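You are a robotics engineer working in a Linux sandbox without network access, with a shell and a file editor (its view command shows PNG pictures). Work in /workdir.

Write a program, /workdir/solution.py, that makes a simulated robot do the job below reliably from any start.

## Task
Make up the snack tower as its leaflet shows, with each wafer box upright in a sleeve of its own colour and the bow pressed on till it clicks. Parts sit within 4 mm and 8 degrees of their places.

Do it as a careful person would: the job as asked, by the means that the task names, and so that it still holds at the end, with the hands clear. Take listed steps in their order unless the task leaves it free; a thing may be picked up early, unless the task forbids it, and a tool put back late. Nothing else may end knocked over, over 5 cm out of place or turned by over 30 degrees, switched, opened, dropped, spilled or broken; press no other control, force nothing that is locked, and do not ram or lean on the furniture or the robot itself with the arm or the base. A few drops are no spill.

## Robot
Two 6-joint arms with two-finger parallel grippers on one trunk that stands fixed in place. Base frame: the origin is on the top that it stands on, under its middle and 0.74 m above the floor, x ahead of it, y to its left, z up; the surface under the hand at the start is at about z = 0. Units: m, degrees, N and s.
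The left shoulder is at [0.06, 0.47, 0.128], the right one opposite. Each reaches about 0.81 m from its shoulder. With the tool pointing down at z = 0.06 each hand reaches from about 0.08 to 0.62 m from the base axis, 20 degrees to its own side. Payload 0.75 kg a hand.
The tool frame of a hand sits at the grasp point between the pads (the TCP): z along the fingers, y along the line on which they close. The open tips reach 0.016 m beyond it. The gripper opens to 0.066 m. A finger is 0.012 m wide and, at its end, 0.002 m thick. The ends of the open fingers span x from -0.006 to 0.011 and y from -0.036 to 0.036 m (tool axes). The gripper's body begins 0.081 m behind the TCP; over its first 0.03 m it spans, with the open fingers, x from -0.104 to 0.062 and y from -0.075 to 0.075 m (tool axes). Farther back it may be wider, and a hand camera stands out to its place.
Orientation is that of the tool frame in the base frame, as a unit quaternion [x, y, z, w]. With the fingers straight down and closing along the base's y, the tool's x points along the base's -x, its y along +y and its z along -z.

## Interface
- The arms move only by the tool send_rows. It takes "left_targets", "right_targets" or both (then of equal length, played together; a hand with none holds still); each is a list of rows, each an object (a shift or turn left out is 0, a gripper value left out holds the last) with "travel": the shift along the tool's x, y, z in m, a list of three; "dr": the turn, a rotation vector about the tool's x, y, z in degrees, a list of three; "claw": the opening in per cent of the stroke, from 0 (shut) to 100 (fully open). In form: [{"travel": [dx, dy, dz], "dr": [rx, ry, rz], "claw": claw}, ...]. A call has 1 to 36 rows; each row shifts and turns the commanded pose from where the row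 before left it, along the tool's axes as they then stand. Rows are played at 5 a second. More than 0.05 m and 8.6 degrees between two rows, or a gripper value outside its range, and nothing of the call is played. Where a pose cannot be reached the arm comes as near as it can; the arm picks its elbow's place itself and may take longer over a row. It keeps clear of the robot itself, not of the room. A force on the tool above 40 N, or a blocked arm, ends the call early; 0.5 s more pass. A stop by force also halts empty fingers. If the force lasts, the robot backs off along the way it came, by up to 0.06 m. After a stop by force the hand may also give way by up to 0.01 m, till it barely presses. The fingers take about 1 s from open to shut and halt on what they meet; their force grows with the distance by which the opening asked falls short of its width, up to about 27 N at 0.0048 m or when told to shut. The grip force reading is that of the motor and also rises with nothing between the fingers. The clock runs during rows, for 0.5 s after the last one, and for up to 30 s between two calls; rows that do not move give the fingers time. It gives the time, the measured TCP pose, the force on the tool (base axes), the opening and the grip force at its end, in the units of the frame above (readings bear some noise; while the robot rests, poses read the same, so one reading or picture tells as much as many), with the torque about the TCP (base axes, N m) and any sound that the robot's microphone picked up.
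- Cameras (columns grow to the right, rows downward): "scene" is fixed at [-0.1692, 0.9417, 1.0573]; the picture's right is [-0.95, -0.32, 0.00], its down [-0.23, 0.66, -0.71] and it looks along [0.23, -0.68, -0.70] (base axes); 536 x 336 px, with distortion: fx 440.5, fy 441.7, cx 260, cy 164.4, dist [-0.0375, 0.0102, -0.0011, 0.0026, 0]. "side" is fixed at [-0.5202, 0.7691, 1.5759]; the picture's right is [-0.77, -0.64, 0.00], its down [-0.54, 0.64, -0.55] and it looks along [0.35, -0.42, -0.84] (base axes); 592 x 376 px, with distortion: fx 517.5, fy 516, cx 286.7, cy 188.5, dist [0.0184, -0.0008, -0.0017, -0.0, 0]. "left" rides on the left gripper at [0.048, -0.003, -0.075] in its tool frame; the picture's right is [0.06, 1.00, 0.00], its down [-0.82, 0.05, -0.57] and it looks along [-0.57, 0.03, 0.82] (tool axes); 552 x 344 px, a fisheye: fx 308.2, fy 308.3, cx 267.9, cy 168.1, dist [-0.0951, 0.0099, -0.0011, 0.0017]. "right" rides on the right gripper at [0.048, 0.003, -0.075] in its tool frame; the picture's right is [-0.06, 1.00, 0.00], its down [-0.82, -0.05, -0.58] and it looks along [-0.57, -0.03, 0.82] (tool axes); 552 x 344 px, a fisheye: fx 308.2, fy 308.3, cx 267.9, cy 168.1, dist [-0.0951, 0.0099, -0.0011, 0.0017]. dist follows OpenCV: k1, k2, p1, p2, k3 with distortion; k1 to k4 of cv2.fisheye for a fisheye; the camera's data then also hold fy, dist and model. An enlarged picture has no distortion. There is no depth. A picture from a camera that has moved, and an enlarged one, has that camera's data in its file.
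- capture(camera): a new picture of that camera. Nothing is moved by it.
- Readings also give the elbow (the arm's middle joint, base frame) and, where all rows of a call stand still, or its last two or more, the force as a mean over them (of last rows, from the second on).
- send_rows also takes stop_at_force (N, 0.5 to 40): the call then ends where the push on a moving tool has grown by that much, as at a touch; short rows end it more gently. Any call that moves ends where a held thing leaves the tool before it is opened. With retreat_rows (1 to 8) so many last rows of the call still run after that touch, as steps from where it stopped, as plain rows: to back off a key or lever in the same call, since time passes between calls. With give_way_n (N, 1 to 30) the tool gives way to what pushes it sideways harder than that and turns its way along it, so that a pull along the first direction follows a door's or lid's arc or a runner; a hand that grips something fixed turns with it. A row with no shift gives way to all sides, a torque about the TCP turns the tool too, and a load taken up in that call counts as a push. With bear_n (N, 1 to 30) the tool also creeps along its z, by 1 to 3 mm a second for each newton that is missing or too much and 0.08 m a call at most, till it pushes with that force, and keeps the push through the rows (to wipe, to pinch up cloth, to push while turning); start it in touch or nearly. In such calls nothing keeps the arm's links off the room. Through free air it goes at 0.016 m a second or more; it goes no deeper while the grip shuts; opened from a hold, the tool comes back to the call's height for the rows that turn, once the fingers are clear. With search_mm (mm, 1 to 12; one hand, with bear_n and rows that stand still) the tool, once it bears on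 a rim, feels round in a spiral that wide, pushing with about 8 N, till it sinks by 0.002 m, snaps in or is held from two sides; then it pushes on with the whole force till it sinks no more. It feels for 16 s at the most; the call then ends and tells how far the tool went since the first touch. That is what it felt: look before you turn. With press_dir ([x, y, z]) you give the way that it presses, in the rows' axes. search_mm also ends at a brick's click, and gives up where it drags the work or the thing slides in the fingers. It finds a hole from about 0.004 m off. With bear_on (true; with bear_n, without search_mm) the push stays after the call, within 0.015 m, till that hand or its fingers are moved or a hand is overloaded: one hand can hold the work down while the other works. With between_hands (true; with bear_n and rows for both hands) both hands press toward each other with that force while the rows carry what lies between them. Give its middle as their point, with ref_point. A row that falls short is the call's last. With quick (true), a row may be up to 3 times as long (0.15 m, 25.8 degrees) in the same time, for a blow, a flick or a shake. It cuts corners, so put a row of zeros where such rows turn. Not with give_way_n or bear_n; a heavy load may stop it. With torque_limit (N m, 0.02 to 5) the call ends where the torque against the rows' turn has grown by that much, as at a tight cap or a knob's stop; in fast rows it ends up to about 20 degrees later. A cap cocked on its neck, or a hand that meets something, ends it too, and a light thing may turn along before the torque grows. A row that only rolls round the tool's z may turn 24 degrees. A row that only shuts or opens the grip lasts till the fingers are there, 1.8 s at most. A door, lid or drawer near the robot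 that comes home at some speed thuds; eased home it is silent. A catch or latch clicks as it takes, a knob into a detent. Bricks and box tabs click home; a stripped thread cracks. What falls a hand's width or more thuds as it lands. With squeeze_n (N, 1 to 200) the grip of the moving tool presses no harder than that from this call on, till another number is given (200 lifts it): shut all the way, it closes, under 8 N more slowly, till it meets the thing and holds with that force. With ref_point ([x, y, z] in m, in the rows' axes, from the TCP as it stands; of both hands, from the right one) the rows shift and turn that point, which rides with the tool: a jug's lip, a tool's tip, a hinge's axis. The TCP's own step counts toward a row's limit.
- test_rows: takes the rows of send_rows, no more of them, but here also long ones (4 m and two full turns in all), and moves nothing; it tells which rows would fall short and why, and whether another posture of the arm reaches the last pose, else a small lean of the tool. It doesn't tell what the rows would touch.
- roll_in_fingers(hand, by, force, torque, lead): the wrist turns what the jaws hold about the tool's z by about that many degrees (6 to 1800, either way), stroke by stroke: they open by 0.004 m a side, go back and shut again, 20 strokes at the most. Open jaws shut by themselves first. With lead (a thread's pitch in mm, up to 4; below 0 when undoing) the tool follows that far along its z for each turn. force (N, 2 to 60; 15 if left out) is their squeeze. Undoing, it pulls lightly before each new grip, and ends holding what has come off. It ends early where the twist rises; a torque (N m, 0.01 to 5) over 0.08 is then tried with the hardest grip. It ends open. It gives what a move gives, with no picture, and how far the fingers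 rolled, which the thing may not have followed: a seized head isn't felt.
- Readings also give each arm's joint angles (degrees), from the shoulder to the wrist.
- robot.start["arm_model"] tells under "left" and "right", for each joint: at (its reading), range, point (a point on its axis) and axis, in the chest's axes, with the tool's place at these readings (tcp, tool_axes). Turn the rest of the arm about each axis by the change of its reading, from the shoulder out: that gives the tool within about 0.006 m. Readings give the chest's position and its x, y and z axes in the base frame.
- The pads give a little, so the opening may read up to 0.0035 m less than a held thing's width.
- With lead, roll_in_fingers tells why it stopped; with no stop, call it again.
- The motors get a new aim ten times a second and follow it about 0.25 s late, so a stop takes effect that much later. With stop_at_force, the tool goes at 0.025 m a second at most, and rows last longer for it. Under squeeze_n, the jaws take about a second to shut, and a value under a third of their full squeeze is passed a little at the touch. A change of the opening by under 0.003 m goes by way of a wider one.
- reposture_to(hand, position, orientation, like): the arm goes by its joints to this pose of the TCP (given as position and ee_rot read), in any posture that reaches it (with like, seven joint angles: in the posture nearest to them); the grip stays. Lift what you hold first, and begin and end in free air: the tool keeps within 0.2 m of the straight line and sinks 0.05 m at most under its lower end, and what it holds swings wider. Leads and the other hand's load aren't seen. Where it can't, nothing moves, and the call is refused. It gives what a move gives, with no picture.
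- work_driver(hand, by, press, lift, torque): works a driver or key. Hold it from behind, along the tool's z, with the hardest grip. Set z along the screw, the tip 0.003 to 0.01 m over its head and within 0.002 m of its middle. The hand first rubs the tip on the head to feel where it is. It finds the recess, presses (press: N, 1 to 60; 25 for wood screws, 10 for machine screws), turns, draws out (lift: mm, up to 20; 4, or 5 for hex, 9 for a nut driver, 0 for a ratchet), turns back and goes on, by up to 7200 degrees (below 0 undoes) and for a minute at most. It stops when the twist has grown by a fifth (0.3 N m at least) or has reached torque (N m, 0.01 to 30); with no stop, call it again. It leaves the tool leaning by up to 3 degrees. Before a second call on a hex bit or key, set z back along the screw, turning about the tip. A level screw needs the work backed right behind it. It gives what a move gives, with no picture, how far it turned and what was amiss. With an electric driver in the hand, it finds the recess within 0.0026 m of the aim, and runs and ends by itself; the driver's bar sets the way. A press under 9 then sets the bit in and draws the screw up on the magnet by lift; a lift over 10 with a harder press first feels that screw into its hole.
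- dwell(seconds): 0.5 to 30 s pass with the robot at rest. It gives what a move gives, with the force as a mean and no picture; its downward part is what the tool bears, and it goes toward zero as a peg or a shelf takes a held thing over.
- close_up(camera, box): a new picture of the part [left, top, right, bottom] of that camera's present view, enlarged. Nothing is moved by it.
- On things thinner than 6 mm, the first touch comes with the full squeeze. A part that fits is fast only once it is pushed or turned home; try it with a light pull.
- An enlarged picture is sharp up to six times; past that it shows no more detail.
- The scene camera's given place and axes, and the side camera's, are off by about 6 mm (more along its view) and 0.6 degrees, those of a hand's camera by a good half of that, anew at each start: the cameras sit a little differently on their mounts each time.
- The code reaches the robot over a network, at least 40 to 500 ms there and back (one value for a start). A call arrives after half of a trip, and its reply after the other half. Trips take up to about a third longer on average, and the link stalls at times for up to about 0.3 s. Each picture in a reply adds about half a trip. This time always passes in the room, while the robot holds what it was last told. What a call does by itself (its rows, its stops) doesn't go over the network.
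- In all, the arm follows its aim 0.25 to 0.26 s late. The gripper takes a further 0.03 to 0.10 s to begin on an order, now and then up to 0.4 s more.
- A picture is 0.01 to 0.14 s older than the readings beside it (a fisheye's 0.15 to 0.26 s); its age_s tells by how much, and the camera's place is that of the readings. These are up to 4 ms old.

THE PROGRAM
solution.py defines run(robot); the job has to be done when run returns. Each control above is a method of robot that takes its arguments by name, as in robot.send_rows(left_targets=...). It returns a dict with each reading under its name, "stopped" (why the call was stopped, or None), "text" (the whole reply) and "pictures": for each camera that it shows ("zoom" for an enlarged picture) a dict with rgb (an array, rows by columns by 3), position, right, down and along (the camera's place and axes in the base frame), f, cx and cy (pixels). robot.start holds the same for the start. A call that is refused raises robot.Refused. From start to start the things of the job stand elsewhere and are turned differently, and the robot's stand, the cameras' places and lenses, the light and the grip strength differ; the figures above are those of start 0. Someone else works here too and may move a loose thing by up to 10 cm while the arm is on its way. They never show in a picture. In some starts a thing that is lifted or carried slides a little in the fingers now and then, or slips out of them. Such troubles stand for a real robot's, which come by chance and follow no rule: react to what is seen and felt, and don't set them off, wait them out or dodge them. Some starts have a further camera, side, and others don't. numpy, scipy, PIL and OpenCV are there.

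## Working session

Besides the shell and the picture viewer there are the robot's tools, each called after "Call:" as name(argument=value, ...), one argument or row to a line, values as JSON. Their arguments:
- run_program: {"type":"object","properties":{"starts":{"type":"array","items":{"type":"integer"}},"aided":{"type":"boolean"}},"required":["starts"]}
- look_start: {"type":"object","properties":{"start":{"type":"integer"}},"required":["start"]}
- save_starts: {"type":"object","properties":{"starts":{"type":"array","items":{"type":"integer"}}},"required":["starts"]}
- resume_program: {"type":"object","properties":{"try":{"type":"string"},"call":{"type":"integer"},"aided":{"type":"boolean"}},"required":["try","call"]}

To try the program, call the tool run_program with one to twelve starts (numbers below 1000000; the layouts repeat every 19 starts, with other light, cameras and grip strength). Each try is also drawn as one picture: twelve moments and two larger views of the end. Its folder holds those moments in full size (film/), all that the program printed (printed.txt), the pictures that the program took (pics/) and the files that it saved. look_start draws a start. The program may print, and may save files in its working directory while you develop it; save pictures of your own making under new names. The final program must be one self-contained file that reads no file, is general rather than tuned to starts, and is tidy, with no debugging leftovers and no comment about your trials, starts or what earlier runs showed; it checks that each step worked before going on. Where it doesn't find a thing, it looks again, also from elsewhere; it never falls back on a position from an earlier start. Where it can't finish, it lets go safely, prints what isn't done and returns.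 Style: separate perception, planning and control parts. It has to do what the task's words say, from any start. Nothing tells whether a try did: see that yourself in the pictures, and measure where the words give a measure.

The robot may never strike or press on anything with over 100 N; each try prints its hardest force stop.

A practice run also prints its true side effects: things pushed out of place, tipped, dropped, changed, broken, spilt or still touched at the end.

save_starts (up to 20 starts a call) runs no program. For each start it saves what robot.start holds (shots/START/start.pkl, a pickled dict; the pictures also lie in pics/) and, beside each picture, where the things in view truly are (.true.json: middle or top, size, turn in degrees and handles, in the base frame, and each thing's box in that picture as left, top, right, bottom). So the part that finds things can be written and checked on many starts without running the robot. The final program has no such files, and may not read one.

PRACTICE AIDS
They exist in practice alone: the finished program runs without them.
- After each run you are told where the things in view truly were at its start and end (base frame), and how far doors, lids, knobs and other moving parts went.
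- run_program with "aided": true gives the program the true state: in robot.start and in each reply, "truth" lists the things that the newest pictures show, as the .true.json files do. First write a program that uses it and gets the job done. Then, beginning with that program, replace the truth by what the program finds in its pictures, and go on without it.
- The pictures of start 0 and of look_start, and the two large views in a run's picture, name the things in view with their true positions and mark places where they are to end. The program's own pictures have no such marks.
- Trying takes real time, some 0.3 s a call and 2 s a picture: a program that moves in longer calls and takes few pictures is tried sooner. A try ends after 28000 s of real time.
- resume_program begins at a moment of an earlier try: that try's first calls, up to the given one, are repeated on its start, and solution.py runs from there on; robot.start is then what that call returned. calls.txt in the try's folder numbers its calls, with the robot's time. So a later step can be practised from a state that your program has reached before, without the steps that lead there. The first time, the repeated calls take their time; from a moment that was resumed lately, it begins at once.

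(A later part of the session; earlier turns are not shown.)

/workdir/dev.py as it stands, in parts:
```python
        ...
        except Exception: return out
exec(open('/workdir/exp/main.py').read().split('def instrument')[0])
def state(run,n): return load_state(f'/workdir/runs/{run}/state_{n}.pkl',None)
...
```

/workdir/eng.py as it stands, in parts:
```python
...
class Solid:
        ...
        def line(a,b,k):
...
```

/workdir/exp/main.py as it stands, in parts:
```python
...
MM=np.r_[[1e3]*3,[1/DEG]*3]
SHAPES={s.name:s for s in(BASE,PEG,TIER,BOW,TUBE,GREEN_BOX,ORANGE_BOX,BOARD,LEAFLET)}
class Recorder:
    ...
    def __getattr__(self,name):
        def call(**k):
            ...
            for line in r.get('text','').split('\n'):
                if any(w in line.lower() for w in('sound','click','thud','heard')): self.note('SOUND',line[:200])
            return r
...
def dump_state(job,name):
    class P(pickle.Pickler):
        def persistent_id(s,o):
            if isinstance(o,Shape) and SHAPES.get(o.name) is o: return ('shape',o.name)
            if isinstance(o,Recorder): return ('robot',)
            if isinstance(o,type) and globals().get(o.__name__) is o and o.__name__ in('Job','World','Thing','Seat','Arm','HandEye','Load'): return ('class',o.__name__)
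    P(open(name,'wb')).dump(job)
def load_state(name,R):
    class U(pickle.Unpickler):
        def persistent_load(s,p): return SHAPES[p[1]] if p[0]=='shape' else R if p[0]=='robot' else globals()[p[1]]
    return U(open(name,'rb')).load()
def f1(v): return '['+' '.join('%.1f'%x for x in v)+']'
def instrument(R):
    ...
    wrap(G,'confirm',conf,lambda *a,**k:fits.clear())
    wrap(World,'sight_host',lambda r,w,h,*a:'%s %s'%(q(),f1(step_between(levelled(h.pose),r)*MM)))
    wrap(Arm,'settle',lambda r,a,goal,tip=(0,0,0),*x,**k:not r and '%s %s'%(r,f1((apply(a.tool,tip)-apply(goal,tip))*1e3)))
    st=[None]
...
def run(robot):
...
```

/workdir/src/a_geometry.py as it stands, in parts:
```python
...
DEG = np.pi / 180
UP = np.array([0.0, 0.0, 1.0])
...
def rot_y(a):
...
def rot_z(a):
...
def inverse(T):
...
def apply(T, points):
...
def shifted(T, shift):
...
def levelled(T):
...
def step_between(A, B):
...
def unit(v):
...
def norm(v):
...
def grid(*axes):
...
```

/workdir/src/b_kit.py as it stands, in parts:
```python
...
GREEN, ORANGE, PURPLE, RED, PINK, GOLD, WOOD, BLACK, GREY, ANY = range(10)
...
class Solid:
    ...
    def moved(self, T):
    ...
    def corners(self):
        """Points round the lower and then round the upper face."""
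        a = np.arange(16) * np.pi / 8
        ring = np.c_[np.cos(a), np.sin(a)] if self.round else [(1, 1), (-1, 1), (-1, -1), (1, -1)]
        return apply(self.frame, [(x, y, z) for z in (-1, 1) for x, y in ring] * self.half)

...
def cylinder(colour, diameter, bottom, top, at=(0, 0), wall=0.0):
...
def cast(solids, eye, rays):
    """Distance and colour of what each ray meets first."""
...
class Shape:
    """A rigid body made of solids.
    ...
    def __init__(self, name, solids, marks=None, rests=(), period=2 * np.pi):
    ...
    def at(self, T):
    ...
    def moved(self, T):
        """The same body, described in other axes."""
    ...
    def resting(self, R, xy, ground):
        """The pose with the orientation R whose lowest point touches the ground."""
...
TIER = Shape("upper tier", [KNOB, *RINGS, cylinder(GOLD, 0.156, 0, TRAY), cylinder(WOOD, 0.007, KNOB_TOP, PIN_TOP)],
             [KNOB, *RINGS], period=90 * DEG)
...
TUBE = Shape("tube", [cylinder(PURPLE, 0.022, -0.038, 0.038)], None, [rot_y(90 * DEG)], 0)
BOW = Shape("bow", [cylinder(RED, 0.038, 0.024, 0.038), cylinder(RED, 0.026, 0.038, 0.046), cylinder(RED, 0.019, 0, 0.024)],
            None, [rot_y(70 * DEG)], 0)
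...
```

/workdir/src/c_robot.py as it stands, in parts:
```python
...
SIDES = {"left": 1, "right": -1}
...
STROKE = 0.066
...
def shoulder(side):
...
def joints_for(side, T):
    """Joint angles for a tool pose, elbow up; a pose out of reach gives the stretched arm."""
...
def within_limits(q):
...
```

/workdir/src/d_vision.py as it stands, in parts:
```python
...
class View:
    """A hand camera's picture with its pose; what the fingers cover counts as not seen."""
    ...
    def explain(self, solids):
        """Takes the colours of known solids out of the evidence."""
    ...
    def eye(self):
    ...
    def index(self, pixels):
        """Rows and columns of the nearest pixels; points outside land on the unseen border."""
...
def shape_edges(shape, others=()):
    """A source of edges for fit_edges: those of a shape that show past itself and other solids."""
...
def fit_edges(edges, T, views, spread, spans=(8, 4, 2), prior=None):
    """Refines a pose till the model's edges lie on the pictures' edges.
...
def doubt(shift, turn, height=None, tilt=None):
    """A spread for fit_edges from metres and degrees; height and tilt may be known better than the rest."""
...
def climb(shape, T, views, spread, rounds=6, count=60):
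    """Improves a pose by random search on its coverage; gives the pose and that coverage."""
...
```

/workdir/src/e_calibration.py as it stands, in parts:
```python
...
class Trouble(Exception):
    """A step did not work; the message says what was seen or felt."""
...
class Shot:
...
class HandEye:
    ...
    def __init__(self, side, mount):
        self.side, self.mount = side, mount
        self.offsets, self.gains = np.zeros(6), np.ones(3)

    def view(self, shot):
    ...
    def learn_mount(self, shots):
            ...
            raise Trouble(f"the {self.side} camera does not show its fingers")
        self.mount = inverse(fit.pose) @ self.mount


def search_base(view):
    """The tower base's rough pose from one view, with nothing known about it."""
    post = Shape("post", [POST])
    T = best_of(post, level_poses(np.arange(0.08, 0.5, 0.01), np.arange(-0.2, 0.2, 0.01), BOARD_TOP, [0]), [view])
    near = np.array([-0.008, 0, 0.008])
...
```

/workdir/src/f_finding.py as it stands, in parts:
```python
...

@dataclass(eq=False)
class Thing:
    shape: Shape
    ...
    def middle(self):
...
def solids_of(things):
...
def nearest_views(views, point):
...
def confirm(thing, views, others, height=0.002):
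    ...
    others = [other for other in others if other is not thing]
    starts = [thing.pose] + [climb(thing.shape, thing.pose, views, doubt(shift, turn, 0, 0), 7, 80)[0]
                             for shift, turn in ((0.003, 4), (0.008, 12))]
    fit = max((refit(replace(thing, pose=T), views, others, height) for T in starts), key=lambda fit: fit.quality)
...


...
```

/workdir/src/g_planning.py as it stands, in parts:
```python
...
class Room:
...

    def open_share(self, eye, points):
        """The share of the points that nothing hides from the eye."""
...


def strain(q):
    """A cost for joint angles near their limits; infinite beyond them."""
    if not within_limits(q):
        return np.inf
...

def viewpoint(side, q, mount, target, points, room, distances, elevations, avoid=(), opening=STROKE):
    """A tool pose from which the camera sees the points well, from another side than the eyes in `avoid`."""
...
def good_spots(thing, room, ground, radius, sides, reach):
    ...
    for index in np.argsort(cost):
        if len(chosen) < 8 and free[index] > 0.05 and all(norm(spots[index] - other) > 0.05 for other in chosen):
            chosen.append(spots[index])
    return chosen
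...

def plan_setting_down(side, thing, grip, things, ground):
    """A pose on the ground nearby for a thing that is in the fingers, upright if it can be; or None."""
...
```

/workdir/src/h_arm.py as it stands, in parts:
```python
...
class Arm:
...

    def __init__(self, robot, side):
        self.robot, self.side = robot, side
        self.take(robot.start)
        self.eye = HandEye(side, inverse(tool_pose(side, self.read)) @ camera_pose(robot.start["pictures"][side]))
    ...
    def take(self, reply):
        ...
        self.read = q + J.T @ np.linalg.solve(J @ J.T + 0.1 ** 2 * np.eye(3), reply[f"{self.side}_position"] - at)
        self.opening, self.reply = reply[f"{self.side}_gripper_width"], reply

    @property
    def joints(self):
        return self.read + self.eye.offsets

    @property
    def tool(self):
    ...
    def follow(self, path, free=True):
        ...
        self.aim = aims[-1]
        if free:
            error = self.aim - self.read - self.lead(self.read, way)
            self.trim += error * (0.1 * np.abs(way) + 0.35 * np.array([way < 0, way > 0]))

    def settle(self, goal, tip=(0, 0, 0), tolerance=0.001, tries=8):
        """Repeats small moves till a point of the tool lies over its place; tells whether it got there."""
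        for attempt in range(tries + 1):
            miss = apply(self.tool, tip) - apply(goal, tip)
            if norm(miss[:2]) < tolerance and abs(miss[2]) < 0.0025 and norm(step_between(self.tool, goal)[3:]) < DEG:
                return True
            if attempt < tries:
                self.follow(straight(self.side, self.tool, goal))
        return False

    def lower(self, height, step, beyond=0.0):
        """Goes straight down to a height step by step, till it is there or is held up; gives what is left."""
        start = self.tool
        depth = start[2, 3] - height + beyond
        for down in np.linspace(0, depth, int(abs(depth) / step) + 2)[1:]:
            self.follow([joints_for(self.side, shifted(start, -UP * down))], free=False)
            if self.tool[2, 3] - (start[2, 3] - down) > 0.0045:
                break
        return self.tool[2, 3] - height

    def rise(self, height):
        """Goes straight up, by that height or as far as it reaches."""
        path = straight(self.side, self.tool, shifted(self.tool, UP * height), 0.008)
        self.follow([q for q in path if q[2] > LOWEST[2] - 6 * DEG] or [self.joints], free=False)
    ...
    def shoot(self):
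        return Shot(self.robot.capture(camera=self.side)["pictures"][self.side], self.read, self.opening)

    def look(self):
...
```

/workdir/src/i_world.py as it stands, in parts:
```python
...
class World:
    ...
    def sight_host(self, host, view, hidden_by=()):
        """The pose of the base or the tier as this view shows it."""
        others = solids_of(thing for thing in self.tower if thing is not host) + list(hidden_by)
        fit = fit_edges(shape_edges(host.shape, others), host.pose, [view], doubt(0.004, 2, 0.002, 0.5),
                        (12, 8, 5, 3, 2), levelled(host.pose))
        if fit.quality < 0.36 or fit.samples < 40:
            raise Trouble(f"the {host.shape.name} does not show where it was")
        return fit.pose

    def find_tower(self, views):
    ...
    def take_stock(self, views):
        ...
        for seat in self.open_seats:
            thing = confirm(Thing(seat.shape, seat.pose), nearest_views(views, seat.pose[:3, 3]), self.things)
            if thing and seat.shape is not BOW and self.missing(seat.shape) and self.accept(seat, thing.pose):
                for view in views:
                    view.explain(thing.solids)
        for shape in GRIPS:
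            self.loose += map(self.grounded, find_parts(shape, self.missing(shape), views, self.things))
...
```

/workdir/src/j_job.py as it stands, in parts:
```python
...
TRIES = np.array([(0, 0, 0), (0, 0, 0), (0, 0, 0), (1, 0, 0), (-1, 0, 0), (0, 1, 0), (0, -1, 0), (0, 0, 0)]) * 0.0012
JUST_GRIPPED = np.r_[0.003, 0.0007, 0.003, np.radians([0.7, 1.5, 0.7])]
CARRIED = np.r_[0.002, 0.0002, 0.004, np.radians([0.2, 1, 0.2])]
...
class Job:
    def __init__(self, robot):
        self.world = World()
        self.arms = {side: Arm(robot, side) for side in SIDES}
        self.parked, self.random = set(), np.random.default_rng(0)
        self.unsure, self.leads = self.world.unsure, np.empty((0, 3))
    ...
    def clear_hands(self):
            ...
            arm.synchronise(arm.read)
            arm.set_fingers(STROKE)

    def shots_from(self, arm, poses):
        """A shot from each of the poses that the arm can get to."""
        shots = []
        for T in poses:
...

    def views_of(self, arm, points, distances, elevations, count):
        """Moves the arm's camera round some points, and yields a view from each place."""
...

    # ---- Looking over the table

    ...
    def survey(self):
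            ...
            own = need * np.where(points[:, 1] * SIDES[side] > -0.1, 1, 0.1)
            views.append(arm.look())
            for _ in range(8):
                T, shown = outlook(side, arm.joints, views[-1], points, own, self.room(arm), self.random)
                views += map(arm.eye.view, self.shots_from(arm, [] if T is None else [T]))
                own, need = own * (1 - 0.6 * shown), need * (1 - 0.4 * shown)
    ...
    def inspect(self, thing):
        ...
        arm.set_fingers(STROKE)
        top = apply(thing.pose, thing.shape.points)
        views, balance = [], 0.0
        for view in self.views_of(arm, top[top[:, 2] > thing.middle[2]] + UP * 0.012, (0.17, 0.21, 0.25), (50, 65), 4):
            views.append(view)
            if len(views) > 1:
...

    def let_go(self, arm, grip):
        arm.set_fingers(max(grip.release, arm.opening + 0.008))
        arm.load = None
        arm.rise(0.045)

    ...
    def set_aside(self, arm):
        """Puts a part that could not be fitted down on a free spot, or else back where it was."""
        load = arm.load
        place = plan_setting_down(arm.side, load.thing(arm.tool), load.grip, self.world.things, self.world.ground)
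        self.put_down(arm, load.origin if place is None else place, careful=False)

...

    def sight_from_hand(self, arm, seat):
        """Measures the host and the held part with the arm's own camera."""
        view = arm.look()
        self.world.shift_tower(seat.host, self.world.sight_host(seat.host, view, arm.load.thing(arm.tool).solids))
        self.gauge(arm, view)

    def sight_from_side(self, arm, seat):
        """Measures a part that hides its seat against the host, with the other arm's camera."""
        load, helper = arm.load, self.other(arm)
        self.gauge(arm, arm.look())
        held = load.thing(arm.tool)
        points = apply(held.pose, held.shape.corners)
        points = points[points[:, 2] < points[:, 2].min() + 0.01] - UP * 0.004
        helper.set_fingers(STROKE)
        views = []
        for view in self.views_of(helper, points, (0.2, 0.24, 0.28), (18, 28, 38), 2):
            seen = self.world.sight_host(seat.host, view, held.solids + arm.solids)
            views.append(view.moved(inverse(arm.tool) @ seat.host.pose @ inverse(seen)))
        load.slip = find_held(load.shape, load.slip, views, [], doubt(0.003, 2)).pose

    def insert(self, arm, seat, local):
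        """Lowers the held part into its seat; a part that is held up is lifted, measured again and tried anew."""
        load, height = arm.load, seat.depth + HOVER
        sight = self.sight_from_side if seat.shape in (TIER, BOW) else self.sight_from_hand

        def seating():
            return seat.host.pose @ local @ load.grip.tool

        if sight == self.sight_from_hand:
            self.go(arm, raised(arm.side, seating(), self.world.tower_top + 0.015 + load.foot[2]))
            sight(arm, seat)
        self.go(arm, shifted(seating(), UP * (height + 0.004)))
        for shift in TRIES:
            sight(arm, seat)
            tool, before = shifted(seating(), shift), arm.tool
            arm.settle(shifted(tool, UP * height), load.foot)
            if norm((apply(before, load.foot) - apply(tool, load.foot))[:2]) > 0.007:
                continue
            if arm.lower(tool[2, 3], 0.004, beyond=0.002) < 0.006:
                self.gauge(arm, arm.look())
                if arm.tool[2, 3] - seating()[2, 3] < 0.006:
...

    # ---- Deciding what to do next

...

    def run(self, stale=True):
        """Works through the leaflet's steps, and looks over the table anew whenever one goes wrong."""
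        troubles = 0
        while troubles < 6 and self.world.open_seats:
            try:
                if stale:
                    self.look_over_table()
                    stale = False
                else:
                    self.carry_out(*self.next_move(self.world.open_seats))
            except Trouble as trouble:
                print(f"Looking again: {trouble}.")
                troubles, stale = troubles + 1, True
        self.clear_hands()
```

```bash
cd /workdir && export OMP_NUM_THREADS=1 OPENBLAS_NUM_THREADS=1 && cat > ed.py <<'E'
def sub(path,old,new,count=1):
    p='/workdir/src/'+path; s=open(p).read()
    assert s.count(old)>=1,(path,old[:70])
    assert count!=1 or s.count(old)==1,('ambiguous',path,old[:70])
    open(p,'w').write(s.replace(old,new))
def between(path,a,b,new):
    p='/workdir/src/'+path; s=open(p).read(); i=s.index(a); j=s.index(b,i) if b else len(s)
    open(p,'w').write(s[:i]+new+s[j:])
E
python3 - <<'E'
from ed import *
between('b_kit.py','BOW = Shape(','\nPLANK =','''STEM = cylinder(RED, 0.0215, 0, 0.025)
BOW = Shape("bow", [cylinder(RED, 0.038, 0.025, 0.037), cylinder(RED, 0.029, 0.037, 0.046), STEM], None, [rot_y(70 * DEG)], 0)
''')
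sub('b_kit.py','''        a = np.arange(16) * np.pi / 8
''','''        a = np.linspace(0, 2 * np.pi, max(16, int(self.half[0] / 0.0015)), endpoint=False)
''')
sub('f_finding.py','''    starts = [thing.pose] + [climb(thing.shape, thing.pose, views, doubt(shift, turn, 0, 0), 7, 80)[0]
''','''    turn_shows = thing.shape.period > 0 or thing.lying
    starts = [thing.pose] + [climb(thing.shape, thing.pose, views, doubt(shift, turn * turn_shows, 0, 0), 7, 80)[0]
''')
sub('e_calibration.py','''        self.offsets, self.gains = np.zeros(6), np.ones(3)
''','''        self.offsets, self.gains, self.open_view = np.zeros(6), np.ones(3), None
''')
sub('e_calibration.py','''        self.mount = inverse(fit.pose) @ self.mount
''','''        self.mount = inverse(fit.pose) @ self.mount
        self.open_view = self.view(shots[0])

    def shows(self, tool, points):
        """Which of the points would be in the picture with the open hand at this pose."""
        return self.open_view.moved(tool @ inverse(self.open_view.tool)).shows(points)
''')
between('g_planning.py','    def open_share(','\n\ndef strain','''    def in_sight(self, eye, points):
        """Which of the points nothing hides from the eye."""
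        return cast(self.solids, eye, unit(points - eye))[0] > np.linalg.norm(points - eye, axis=1) - 0.002
''')
between('g_planning.py','def viewpoint(','@dataclass(eq=False)\nclass Grip:','''def viewpoint(camera, q, groups, room, distances, elevations, avoid):
    """A tool pose that aims the camera at the first group of points and shows all groups; or None.

    It looks from another side than the eyes in `avoid`.
    """
    side, target, points, options = camera.side, groups[0].mean(0), np.concatenate(groups), []
    cuts = np.cumsum([len(group) for group in groups])[:-1]
    for distance, elevation, azimuth in grid(distances, np.radians(elevations), np.arange(0, 360, 22.5) * DEG):
        toward = rot_z(azimuth) @ rot_y(elevation)[:, 0]
        poses = [sighting_pose(camera.mount, target, distance, elevation, azimuth, roll * DEG) for roll in range(0, 360, 45)]
        poses = [(T, joints) for T in poses for joints in [joints_for(side, T)] if within_limits(joints)]
        in_sight = room.in_sight(target - toward * distance, points) if poses else None
        nearness = max([unit(target - eye) @ toward for eye in avoid], default=0)
        for T, joints in poses:
            shown = np.prod([part.mean() + 0.01 for part in np.split(in_sight & camera.shows(T, points), cuts)])
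            effort = strain(joints) + 0.4 * np.abs(joints - q).max() + 0.5 * abs(joints[3])
            options.append((effort - 3 * np.log(shown) + 6 * max(0, nearness - 0.5) + 10 * distance, T, joints))
    for _, T, joints in sorted(options, key=lambda option: option[0]):
        if room.clearance(side, joints, STROKE) > 0.022:
            return T
    return None


def outlook(camera, q, points, need, room, random):
    """A tool pose from which the camera shows the points that need it most, and how well it shows each."""
    side, options = camera.side, []
    chance = need * (np.linalg.norm(points - shoulder(side), axis=1) < 0.65)
    for target in random.choice(points, 250, p=chance / chance.sum()):
        angles = random.uniform([50 * DEG, -np.pi, -np.pi], [85 * DEG, np.pi, np.pi])
        T = sighting_pose(camera.mount, target, random.uniform(0.27, 0.38), *angles)
        joints = joints_for(side, T)
        if within_limits(joints):
            distance = np.linalg.norm(points - apply(T, camera.mount[:3, 3]), axis=1)
            shown = camera.shows(T, points) * np.minimum(1, 0.36 / distance) ** 3
            options.append((need @ shown / (3 + strain(joints) + 0.3 * np.abs(joints - q).max()), T, joints, shown))
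    for _, T, joints, shown in sorted(options, key=lambda option: -option[0]):
        if room.clearance(side, joints, STROKE) > 0.02:
            return T, shown
    return None, np.zeros(len(points))


''')
sub('g_planning.py','''        if len(chosen) < 8 and free[index] > 0.05 and all(norm(spots[index] - other) > 0.05 for other in chosen):
''','''        apart = all(norm(spots[index] - other) > 0.05 for other in chosen)
        if len(chosen) < 8 and apart and free[index] > max(0.05, radius + 0.01):
''')
between('g_planning.py','def plan_setting_down(',None,'''def plan_setting_down(side, thing, grip, origin, things, ground):
    """A pose on the ground for a thing that is in the fingers: where it stood, or else nearby; or None."""
    room, shape = Room(solids_of(things)), thing.shape
    choices = [turns(shape, origin)]
    for R in shape.rests:
        radius = np.linalg.norm((shape.corners @ R.T)[:, :2], axis=1).max() + 0.003
        choices += [[T for yaw in np.arange(0, 360, 22.5) * DEG
                     for T in turns(shape, shape.resting(rot_z(yaw) @ R, spot[:2], spot[2]))]
                    for spot in good_spots(thing, room, ground, radius, [side], 0.42)]
    places = (best_hold(side, grip, poses, room, grip.release, (0.001, 0.03), -0.002)[1] for poses in choices)
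    return next((place for place in places if place is not None), None)
''')
# ---- arm
sub('h_arm.py','''    def __init__(self, robot, side):
        self.robot, self.side = robot, side
''','''    def __init__(self, robot, side, sounds):
        self.robot, self.side, self.sounds = robot, side, sounds
''')
sub('h_arm.py','''        self.opening, self.reply = reply[f"{self.side}_gripper_width"], reply
''','''        self.opening, self.reply = reply[f"{self.side}_gripper_width"], reply
        self.sounds.add(str(reply.get("heard")))

    @property
    def clicked(self):
        return any("snap" in sound or "click" in sound for sound in self.sounds)
''')
sub('h_arm.py','''        if free:
            error = self.aim - self.read - self.lead(self.read, way)
            self.trim += error * (0.1 * np.abs(way) + 0.35 * np.array([way < 0, way > 0]))
''','''        error = self.aim - self.read - self.lead(self.read, way)
        if free and np.abs(error).max() < 2 * DEG:
            self.trim = np.clip(self.trim + error * (0.1 * np.abs(way) + 0.35 * np.array([way < 0, way > 0])), -DEG, DEG)

    def relax(self):
        """Takes back the push on whatever the hand has met."""
        self.follow([self.joints], free=False)
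''')
between('h_arm.py','    def settle(','    def rise(','''    def settle(self, goal, tip=(0, 0, 0), tolerance=0.001, tries=8):
        """Repeats small moves till a point of the tool lies over its place."""
        for attempt in range(tries):
            miss = apply(self.tool, tip) - apply(goal, tip)
            if norm(miss[:2]) < tolerance and abs(miss[2]) < 0.0025 and norm(step_between(self.tool, goal)[3:]) < DEG:
                return
            if attempt > 1 and norm(miss) > 0.01:
                self.rise(0.03)
                raise Trouble(f"the {self.side} hand is held up")
            self.follow(straight(self.side, self.tool, goal))

    def lower(self, height, step, beyond=0.0, lag=0.0045):
        """Goes straight down to a height step by step, till it is there, clicks or is held up; gives what is left."""
        start = self.tool
        depth = start[2, 3] - height + beyond
        self.sounds.clear()
        for down in np.linspace(0, depth, int(abs(depth) / step) + 2)[1:]:
            self.follow([joints_for(self.side, shifted(start, -UP * down))], free=False)
            if self.clicked or self.tool[2, 3] - (start[2, 3] - down) > lag:
                break
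        return self.tool[2, 3] - height

''')
sub('h_arm.py','''        return Shot(self.robot.capture(camera=self.side)["pictures"][self.side], self.read, self.opening)
''','''        reply = self.robot.capture(camera=self.side)
        self.sounds.add(str(reply.get("heard")))
        return Shot(reply["pictures"][self.side], self.read, self.opening)
''')
# ---- world
sub('i_world.py','''            thing = confirm(Thing(seat.shape, seat.pose), nearest_views(views, seat.pose[:3, 3]), self.things)
            if thing and seat.shape is not BOW and self.missing(seat.shape) and self.accept(seat, thing.pose):
                for view in views:
                    view.explain(thing.solids)
''','''            showing = nearest_views(views, seat.pose[:3, 3])
            thing = self.missing(seat.shape) and confirm(Thing(seat.shape, seat.pose), showing, self.things, 0.005)
            if thing:
                if seat.shape is BOW or not self.accept(seat, thing.pose):
                    self.loose.append(thing)
                for view in views:
                    view.explain(thing.solids)
''')
sub('i_world.py','''        """The pose of the base or the tier as this view shows it."""
''','''        """The pose of the base or the tier as this view shows it, or None."""
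''')
sub('i_world.py','''        if fit.quality < 0.36 or fit.samples < 40:
            raise Trouble(f"the {host.shape.name} does not show where it was")
        return fit.pose
''','''        return fit.pose if fit.quality > 0.36 and fit.samples > 60 else None

    def follow_host(self, host, view, hidden_by):
        """Moves the tower to where this view shows it."""
        seen = self.sight_host(host, view, hidden_by)
        if seen is None:
            raise Trouble(f"the {host.shape.name} does not show where it was")
        self.shift_tower(host, seen)
''')
# ---- job
sub('j_job.py','''        self.arms = {side: Arm(robot, side) for side in SIDES}
''','''        sounds = set()
        self.arms = {side: Arm(robot, side, sounds) for side in SIDES}
''')
between('j_job.py','    def views_of(','    # ---- Looking over','''    def views_of(self, arm, groups, distances, elevations):
        """Moves the arm's camera round some groups of points, and yields a view from each of up to four places."""
        arm.set_fingers(STROKE)
        eyes = []
        for _ in range(4):
            T = viewpoint(arm.eye, arm.joints, groups, self.room(arm), distances, elevations, eyes)
            if T is None:
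                raise Trouble(f"the {arm.side} camera finds no place to look from")
            self.go(arm, T)
            eyes.append(apply(T, arm.eye.mount[:3, 3]))
            yield arm.look()

''')
sub('j_job.py','''            views.append(arm.look())
            for _ in range(8):
                T, shown = outlook(side, arm.joints, views[-1], points, own, self.room(arm), self.random)
''','''            views.append(arm.look())
            for _ in range(8):
                T, shown = outlook(arm.eye, arm.joints, points, own, self.room(arm), self.random)
''')
sub('j_job.py','''        arm.set_fingers(STROKE)
        top = apply(thing.pose, thing.shape.points)
        views, balance = [], 0.0
        for view in self.views_of(arm, top[top[:, 2] > thing.middle[2]] + UP * 0.012, (0.17, 0.21, 0.25), (50, 65), 4):
''','''        top = apply(thing.pose, thing.shape.points)
        views, balance = [], 0.0
        for view in self.views_of(arm, [top[top[:, 2] > thing.middle[2]] + UP * 0.012], (0.17, 0.21, 0.25), (50, 65)):
''')
sub('j_job.py','''        """Puts a part that could not be fitted down on a free spot, or else back where it was."""
        load = arm.load
        place = plan_setting_down(arm.side, load.thing(arm.tool), load.grip, self.world.things, self.world.ground)
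''','''        """Puts a part that could not be fitted back where it was, or down on a free spot."""
        load, world = arm.load, self.world
        place = plan_setting_down(arm.side, load.thing(arm.tool), load.grip, load.origin, world.things, world.ground)
''')
between('j_job.py','    def sight_from_hand(','    # ---- Deciding','''    def sight_from_hand(self, arm, seat):
        """Measures the host and the held part with the arm's own camera."""
        view = arm.look()
        self.world.follow_host(seat.host, view, arm.load.thing(arm.tool).solids)
        self.gauge(arm, view)

    def sight_from_side(self, arm, seat):
        """Measures a part that hides its seat against the host, with the other arm's camera."""
        load, host, views = arm.load, seat.host, []
        self.gauge(arm, arm.look())
        held = load.thing(arm.tool)
        points = apply(held.pose, held.shape.corners)
        groups = [points[points[:, 2] < points[:, 2].min() + 0.026], apply(host.pose, host.shape.points[::2])]
        for view in self.views_of(self.other(arm), groups, (0.17, 0.21, 0.25, 0.29), (18, 28, 38)):
            seen = self.world.sight_host(host, view, held.solids + arm.solids)
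            if seen is not None:
                views.append(view.moved(inverse(arm.tool) @ host.pose @ inverse(seen)))
            if len(views) == 2:
                break
        fit = find_held(load.shape, load.slip, views, [], doubt(0.003, 2))
        if fit.quality < 0.3:
            raise Trouble(f"the {host.shape.name} and the {load.kind.name} do not show from the side")
        load.slip = fit.pose

    def insert(self, arm, seat, local):
        """Lowers the held part into its seat; a part that is held up is lifted, measured again and tried anew."""
        load, height = arm.load, seat.depth + HOVER
        sight = self.sight_from_side if seat.shape in (TIER, BOW) else self.sight_from_hand

        def seating():
            return seat.host.pose @ local @ load.grip.tool

        if sight == self.sight_from_hand:
            self.go(arm, raised(arm.side, seating(), self.world.tower_top + 0.015 + load.foot[2]))
            sight(arm, seat)
        self.go(arm, shifted(seating(), UP * (height + 0.004)))
        for shift in TRIES:
            sight(arm, seat)
            tool, before = shifted(seating(), shift), arm.tool
            arm.settle(shifted(tool, UP * height), load.foot)
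            if norm((apply(before, load.foot) - apply(tool, load.foot))[:2]) > 0.007:
                continue
            left = arm.lower(tool[2, 3], 0.004, beyond=0.002)
            if seat.shape is BOW:
                if arm.clicked or (left < 0.0075 and self.press(arm, tool[2, 3])):
                    return
            elif left < 0.006:
                self.gauge(arm, arm.look())
                if arm.tool[2, 3] - seating()[2, 3] < 0.006:
                    return
            arm.rise(seating()[2, 3] + height + 0.002 - arm.tool[2, 3])
        raise Trouble(f"the {seat.shape.name} does not go into its place")

    def press(self, arm, height):
        """Presses the held part down ever harder, and tells whether it clicked."""
        arm.lower(height, 0.003, beyond=0.018, lag=0.018)
        arm.relax()
        return arm.clicked

    def check_seated(self, arm, seat, local):
        view, world = arm.look(), self.world
        if seat.shape is not TIER:
            world.follow_host(seat.host, view, seat.shape.at(seat.pose))
        fit = fit_edges(shape_edges(seat.shape, solids_of(world.tower)), seat.host.pose @ local, [view], doubt(0.003, 3))
        if fit.quality < 0.3 or not world.accept(seat, fit.pose):
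            raise Trouble(f"the {seat.shape.name} does not sit in its place")

    def carry_out(self, move, seat):
        arm = self.arms[move.side]
        if not self.take(arm, move):
            return
        if seat is None:
            self.put_down(arm, move.goal)
            return
        local = inverse(seat.host.pose) @ move.goal
        self.insert(arm, seat, local)
        seat.filled = seat.shape is BOW
        self.let_go(arm, move.grip)
        self.park(self.other(arm))
        if not seat.filled:
            self.check_seated(arm, seat, local)

''')
sub('j_job.py','''    def let_go(self, arm, grip):
        arm.set_fingers(max(grip.release, arm.opening + 0.008))
        arm.load = None
''','''    def let_go(self, arm, grip):
        arm.load = None
        arm.set_fingers(max(grip.release, arm.opening + 0.008))
''')
between('j_job.py','    def run(self',None,'''    def run(self, stale=True):
        """Works through the leaflet's steps, and looks over the table anew whenever one goes wrong."""
        troubles, most = 0, 0
        while troubles < PATIENCE and self.world.open_seats:
            try:
                if stale:
                    self.look_over_table()
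                    stale = False
                else:
                    self.carry_out(*self.next_move(self.world.open_seats))
            except Trouble as trouble:
                print(f"Looking again: {trouble}.")
                troubles, stale = troubles + 1, True
            if len(self.world.placed) > most:
                troubles, most = 0, len(self.world.placed)
        self.clear_hands()
''')
sub('j_job.py','''JUST_GRIPPED =''','''PATIENCE = 4
JUST_GRIPPED =''')
s=open('/workdir/exp/main.py').read()
s=s.replace("""f1(step_between(levelled(h.pose),r)*MM)))""","""f1(step_between(levelled(h.pose),last[0].pose)*MM)+' FAILED'*(r is None)))""")
s=s.replace("""lambda r,a,goal,tip=(0,0,0),*x,**k:not r and '%s %s'%(r,f1((apply(a.tool,tip)-apply(goal,tip))*1e3)))""","""lambda r,a,goal,tip=(0,0,0),*x,**k:norm((apply(a.tool,tip)-apply(goal,tip))[:2])>.0021 and f1((apply(a.tool,tip)-apply(goal,tip))*1e3))""")
s=s.replace("if any(w in line.lower() for w in('sound','click','thud','heard'))","if line.startswith('heard')")
s=s.replace("if isinstance(o,Recorder): return ('robot',)","if isinstance(o,Recorder): return ('robot',)\n            if isinstance(o,View): return ('view',{k:(v if k not in('lab','shares','evidence','glare') else None) for k,v in vars(o).items() if k!='picture'},{k:v for k,v in o.picture.items() if k!='rgb'})")
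s=s.replace("def persistent_load(s,p): return SHAPES","def persistent_load(s,p):\n            if p[0]=='view': v=View.__new__(View); vars(v).update(p[1]); v.picture=p[2]; return v\n            return SHAPES")
s=s.replace("return U(open(name,'rb')).load()","job=U(open(name,'rb')).load()\n    for a in job.arms.values(): vars(a).setdefault('sounds',set())\n    return job")
open('/workdir/exp/main.py','w').write(s)
E
./build.sh
```

```text
2090 solution.py
```

Call:
run_program(
  starts=[42,50,56,43,44],
  aided=true,
)

```text
start 42: the program ran to its end; ended at 691 s after 369 calls; force stops 0; side effects: st tube0 is still touched; picture: runs/016_start42/film.png
truly, at the start (base frame, m): tower base middle [0.188, -0.007, 0.073], turned -103.0 degrees; wafer box middle [0.257, 0.269, 0.057], turned -155.0 degrees; wafer box middle [0.351, -0.008, 0.057], turned 99.0 degrees; wafer box middle [0.162, 0.157, 0.057], turned 80.0 degrees; wafer box middle [0.338, 0.22, 0.057], turned 58.0 degrees; wafer box middle [0.396, -0.117, 0.057], turned -154.0 degrees; wafer box middle [0.446, 0.175, 0.057], turned 79.0 degrees; upper tier middle [0.364, -0.26, 0.046], turned -90.0 degrees; sweet tube middle [0.078, -0.18, 0.038], turned 117.0 degrees; sweet tube middle [0.076, -0.269, 0.038], turned -66.0 degrees; sweet tube middle [0.415, -0.066, 0.047], turned -68.0 degrees; sweet tube middle [0.118, -0.359, 0.038], turned -166.0 degrees; ribbon bow middle [0.267, 0.155, 0.033], turned 12.0 degrees; tower kit board middle [0.309, -0.035, 0.011], turned -90.0 degrees; tower leaflet middle [0.579, -0.026, 0.133], turned -91.0 degrees; yellow duster middle [0.365, 0.435, 0.014]
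truly, at the end (base frame, m): tower base middle [0.188, -0.007, 0.073], turned -103.0 degrees; wafer box middle [0.126, 0.006, 0.064], turned -103.0 degrees; wafer box middle [0.145, -0.054, 0.064], turned 137.0 degrees; wafer box middle [0.231, 0.039, 0.065], turned -43.0 degrees; wafer box middle [0.25, -0.02, 0.065], turned -102.0 degrees; wafer box middle [0.207, -0.068, 0.065], turned 16.0 degrees; wafer box middle [0.168, 0.053, 0.065], turned 18.0 degrees; upper tier middle [0.188, -0.007, 0.156], turned 77.0 degrees; sweet tube middle [0.213, -0.046, 0.162], turned -70.0 degrees; sweet tube middle [0.149, -0.032, 0.162], turned 67.0 degrees; sweet tube middle [0.415, -0.066, 0.047], turned -68.0 degrees; sweet tube middle [0.118, -0.359, 0.038], turned -166.0 degrees; ribbon bow middle [0.188, -0.007, 0.205], turned -31.0 degrees; tower kit board middle [0.309, -0.035, 0.011], turned -90.0 degrees; yellow duster middle [0.365, 0.435, 0.014]; tower leaflet middle [0.579, -0.026, 0.133], turned -91.0 degrees

start 50: the program ran to its end; ended at 655 s after 357 calls; force stops 0; side effects: st tube1 is still touched; picture: runs/016_start50/film.png
truly, at the start (base frame, m): tower base middle [0.192, -0.011, 0.073], turned 19.0 degrees; wafer box middle [0.357, 0.052, 0.057], turned 129.0 degrees; wafer box middle [0.338, 0.269, 0.057], turned 73.0 degrees; wafer box middle [0.451, 0.26, 0.057], turned 80.0 degrees; wafer box middle [0.104, 0.294, 0.048], turned -64.0 degrees; wafer box middle [0.416, -0.009, 0.057], turned -44.0 degrees; wafer box middle [0.24, 0.19, 0.057], turned -13.0 degrees; upper tier middle [0.364, -0.26, 0.046], turned -90.0 degrees; sweet tube middle [0.21, -0.42, 0.038], turned 4.0 degrees; sweet tube middle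 [0.436, -0.135, 0.047], turned -41.0 degrees; sweet tube middle [0.114, -0.176, 0.038], turned -26.0 degrees; sweet tube middle [0.197, -0.313, 0.047], turned -18.0 degrees; ribbon bow middle [0.169, 0.353, 0.024], turned 79.0 degrees; tower kit board middle [0.309, -0.035, 0.011], turned -90.0 degrees; yellow duster middle [0.364, 0.435, 0.014]; tower leaflet middle [0.581, -0.097, 0.133], turned -89.0 degrees
truly, at the end (base frame, m): tower base middle [0.192, -0.011, 0.073], turned 19.0 degrees; wafer box middle [0.129, 0.0, 0.065], turned -100.0 degrees; wafer box middle [0.151, -0.058, 0.065], turned -41.0 degrees; wafer box middle [0.234, 0.038, 0.065], turned 139.0 degrees; wafer box middle [0.171, 0.051, 0.065], turned -161.0 degrees; wafer box middle [0.213, -0.07, 0.065], turned 19.0 degrees; wafer box middle [0.256, -0.022, 0.065], turned 79.0 degrees; upper tier middle [0.192, -0.01, 0.156], turned 20.0 degrees; sweet tube middle [0.21, -0.42, 0.038], turned 4.0 degrees; sweet tube middle [0.234, -0.031, 0.166], turned -33.0 degrees; sweet tube middle [0.114, -0.176, 0.038], turned -26.0 degrees; sweet tube middle [0.197, -0.313, 0.047], turned -18.0 degrees; ribbon bow middle [0.192, -0.01, 0.205], turned -167.0 degrees; tower kit board middle [0.309, -0.035, 0.011], turned -90.0 degrees; yellow duster middle [0.364, 0.435, 0.014]; tower leaflet middle [0.581, -0.097, 0.133], turned -89.0 degrees

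start 56: the program ran to its end; ended at 1108 s after 559 calls; force stops 0; side effects: none; picture: runs/016_start56/film.png
truly, at the start (base frame, m): tower base middle [0.288, 0.038, 0.073], turned 81.0 degrees; wafer box middle [0.449, 0.359, 0.048], turned -6.0 degrees; wafer box middle [0.228, 0.382, 0.048], turned -64.0 degrees; wafer box middle [0.173, 0.364, 0.048], turned -1.0 degrees; wafer box middle [0.507, 0.129, 0.057], turned 91.0 degrees; wafer box middle [0.225, 0.25, 0.057], turned 35.0 degrees; wafer box middle [0.137, 0.242, 0.048], turned -134.0 degrees; upper tier middle [0.416, -0.231, 0.046], turned -2.0 degrees; sweet tube middle [0.127, -0.295, 0.038], turned 170.0 degrees; sweet tube middle [0.287, -0.116, 0.047], turned 47.0 degrees; sweet tube middle [0.227, -0.351, 0.038], turned -16.0 degrees; sweet tube middle [0.174, -0.303, 0.038], turned -142.0 degrees; ribbon bow middle [0.455, 0.062, 0.033], turned 92.0 degrees; yellow duster middle [0.415, 0.485, 0.014]; red dishcloth middle [0.448, -0.464, 0.019]; tower kit board middle [0.359, 0.015, 0.011], turned -90.0 degrees
truly, at the end (base frame, m): tower base middle [0.288, 0.038, 0.073], turned 81.0 degrees; wafer box middle [0.352, 0.027, 0.065], turned 81.0 degrees; wafer box middle [0.329, 0.087, 0.065], turned 141.0 degrees; wafer box middle [0.264, 0.098, 0.065], turned 21.0 degrees; wafer box middle [0.311, -0.021, 0.065], turned -159.0 degrees; wafer box middle [0.248, -0.013, 0.065], turned -39.0 degrees; wafer box middle [0.224, 0.048, 0.065], turned -99.0 degrees; upper tier middle [0.288, 0.038, 0.156], turned 171.0 degrees; sweet tube middle [0.127, -0.295, 0.038], turned 170.0 degrees; sweet tube middle [0.287, -0.116, 0.047], turned 47.0 degrees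; sweet tube middle [0.25, 0.011, 0.162], turned -171.0 degrees; sweet tube middle [0.174, -0.303, 0.038], turned -142.0 degrees; ribbon bow middle [0.288, 0.038, 0.205], turned 63.0 degrees; yellow duster middle [0.415, 0.485, 0.014]; red dishcloth middle [0.448, -0.464, 0.019]; orange t-shirt middle [0.12, -0.746, 0.026]

start 43: the program ran to its end; ended at 1411 s after 666 calls; force stops 0; side effects: none; picture: runs/016_start43/film.png
truly, at the start (base frame, m): tower base middle [0.253, 0.018, 0.073], turned 4.0 degrees; wafer box middle [0.242, 0.243, 0.057], turned -149.0 degrees; wafer box middle [0.285, 0.326, 0.057], turned 94.0 degrees; wafer box middle [0.302, 0.153, 0.057], turned 157.0 degrees; wafer box middle [0.22, 0.301, 0.057], turned 69.0 degrees; wafer box middle [0.11, 0.196, 0.057], turned -130.0 degrees; wafer box middle [0.042, 0.285, 0.008], turned 103.0 degrees; upper tier middle [0.32, -0.194, 0.046], turned -177.0 degrees; sweet tube middle [0.182, -0.243, 0.047], turned 59.0 degrees; sweet tube middle [0.139, -0.327, 0.038], turned 130.0 degrees; sweet tube middle [-0.003, -0.115, 0.038], turned 8.0 degrees; sweet tube middle [0.177, -0.395, 0.038], turned 42.0 degrees; ribbon bow middle [0.422, 0.298, 0.024], turned 166.0 degrees; red dishcloth middle [0.348, -0.464, 0.019]; yellow duster middle [0.315, 0.485, 0.014]; tower kit board middle [0.259, 0.015, 0.011], turned -90.0 degrees
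truly, at the end (base frame, m): tower base middle [0.253, 0.018, 0.073], turned 4.0 degrees; wafer box middle [0.257, -0.046, 0.065], turned 4.0 degrees; wafer box middle [0.2, -0.019, 0.065], turned -56.0 degrees; wafer box middle [0.196, 0.046, 0.065], turned 64.0 degrees; wafer box middle [0.248, 0.082, 0.065], turned -176.0 degrees; wafer box middle [0.306, 0.053, 0.065], turned -56.0 degrees; wafer box middle [0.31, -0.011, 0.065], turned 64.0 degrees; upper tier middle [0.253, 0.017, 0.156], turned 5.0 degrees; sweet tube middle [0.222, -0.019, 0.162], turned 56.0 degrees; sweet tube middle [0.288, -0.013, 0.162], turned 14.0 degrees; sweet tube middle [0.002, -0.11, 0.038], turned 56.0 degrees; sweet tube middle [0.177, -0.395, 0.038], turned 42.0 degrees; ribbon bow middle [0.253, 0.017, 0.205], turned 116.0 degrees; yellow duster middle [0.315, 0.485, 0.014]; red dishcloth middle [0.348, -0.464, 0.019]

start 44: the program ran to its end; ended at 728 s after 369 calls; force stops 0; side effects: none; picture: runs/016_start44/film.png
truly, at the start (base frame, m): tower base middle [0.212, 0.002, 0.073], turned -169.0 degrees; wafer box middle [0.534, 0.306, 0.048], turned -108.0 degrees; wafer box middle [0.088, 0.327, 0.048], turned 105.0 degrees; wafer box middle [0.074, 0.139, 0.022], turned -89.0 degrees; wafer box middle [0.262, 0.254, 0.057], turned 142.0 degrees; wafer box middle [0.371, 0.11, 0.057], turned -164.0 degrees; wafer box middle [0.535, 0.239, 0.008], turned 85.0 degrees; upper tier middle [0.364, -0.26, 0.046], turned -90.0 degrees; sweet tube middle [0.168, -0.194, 0.047], turned -34.0 degrees; sweet tube middle [0.259, -0.186, 0.047], turned -156.0 degrees; sweet tube middle [0.452, -0.105, 0.047], turned -127.0 degrees; sweet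 tube middle [0.341, -0.374, 0.038], turned 104.0 degrees; ribbon bow middle [0.442, 0.114, 0.033], turned -91.0 degrees; tower kit board middle [0.309, -0.035, 0.011], turned -90.0 degrees; tower leaflet middle [0.585, -0.039, 0.133], turned -90.0 degrees; yellow duster middle [0.364, 0.435, 0.014]
truly, at the end (base frame, m): tower base middle [0.212, 0.002, 0.073], turned -169.0 degrees; wafer box middle [0.272, -0.018, 0.065], turned -109.0 degrees; wafer box middle [0.152, 0.023, 0.065], turned 71.0 degrees; wafer box middle [0.199, 0.065, 0.065], turned 11.0 degrees; wafer box middle [0.261, 0.043, 0.065], turned 131.0 degrees; wafer box middle [0.164, -0.041, 0.065], turned 130.0 degrees; wafer box middle [0.535, 0.239, 0.008], turned 85.0 degrees; upper tier middle [0.364, -0.26, 0.046], turned -90.0 degrees; sweet tube middle [0.168, -0.194, 0.047], turned -34.0 degrees; sweet tube middle [0.259, -0.186, 0.047], turned -156.0 degrees; sweet tube middle [0.452, -0.105, 0.047], turned -127.0 degrees; sweet tube middle [0.341, -0.374, 0.038], turned 104.0 degrees; ribbon bow middle [0.442, 0.114, 0.033], turned -91.0 degrees; yellow duster middle [0.364, 0.435, 0.014]; red dishcloth middle [0.398, -0.514, 0.019]
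```

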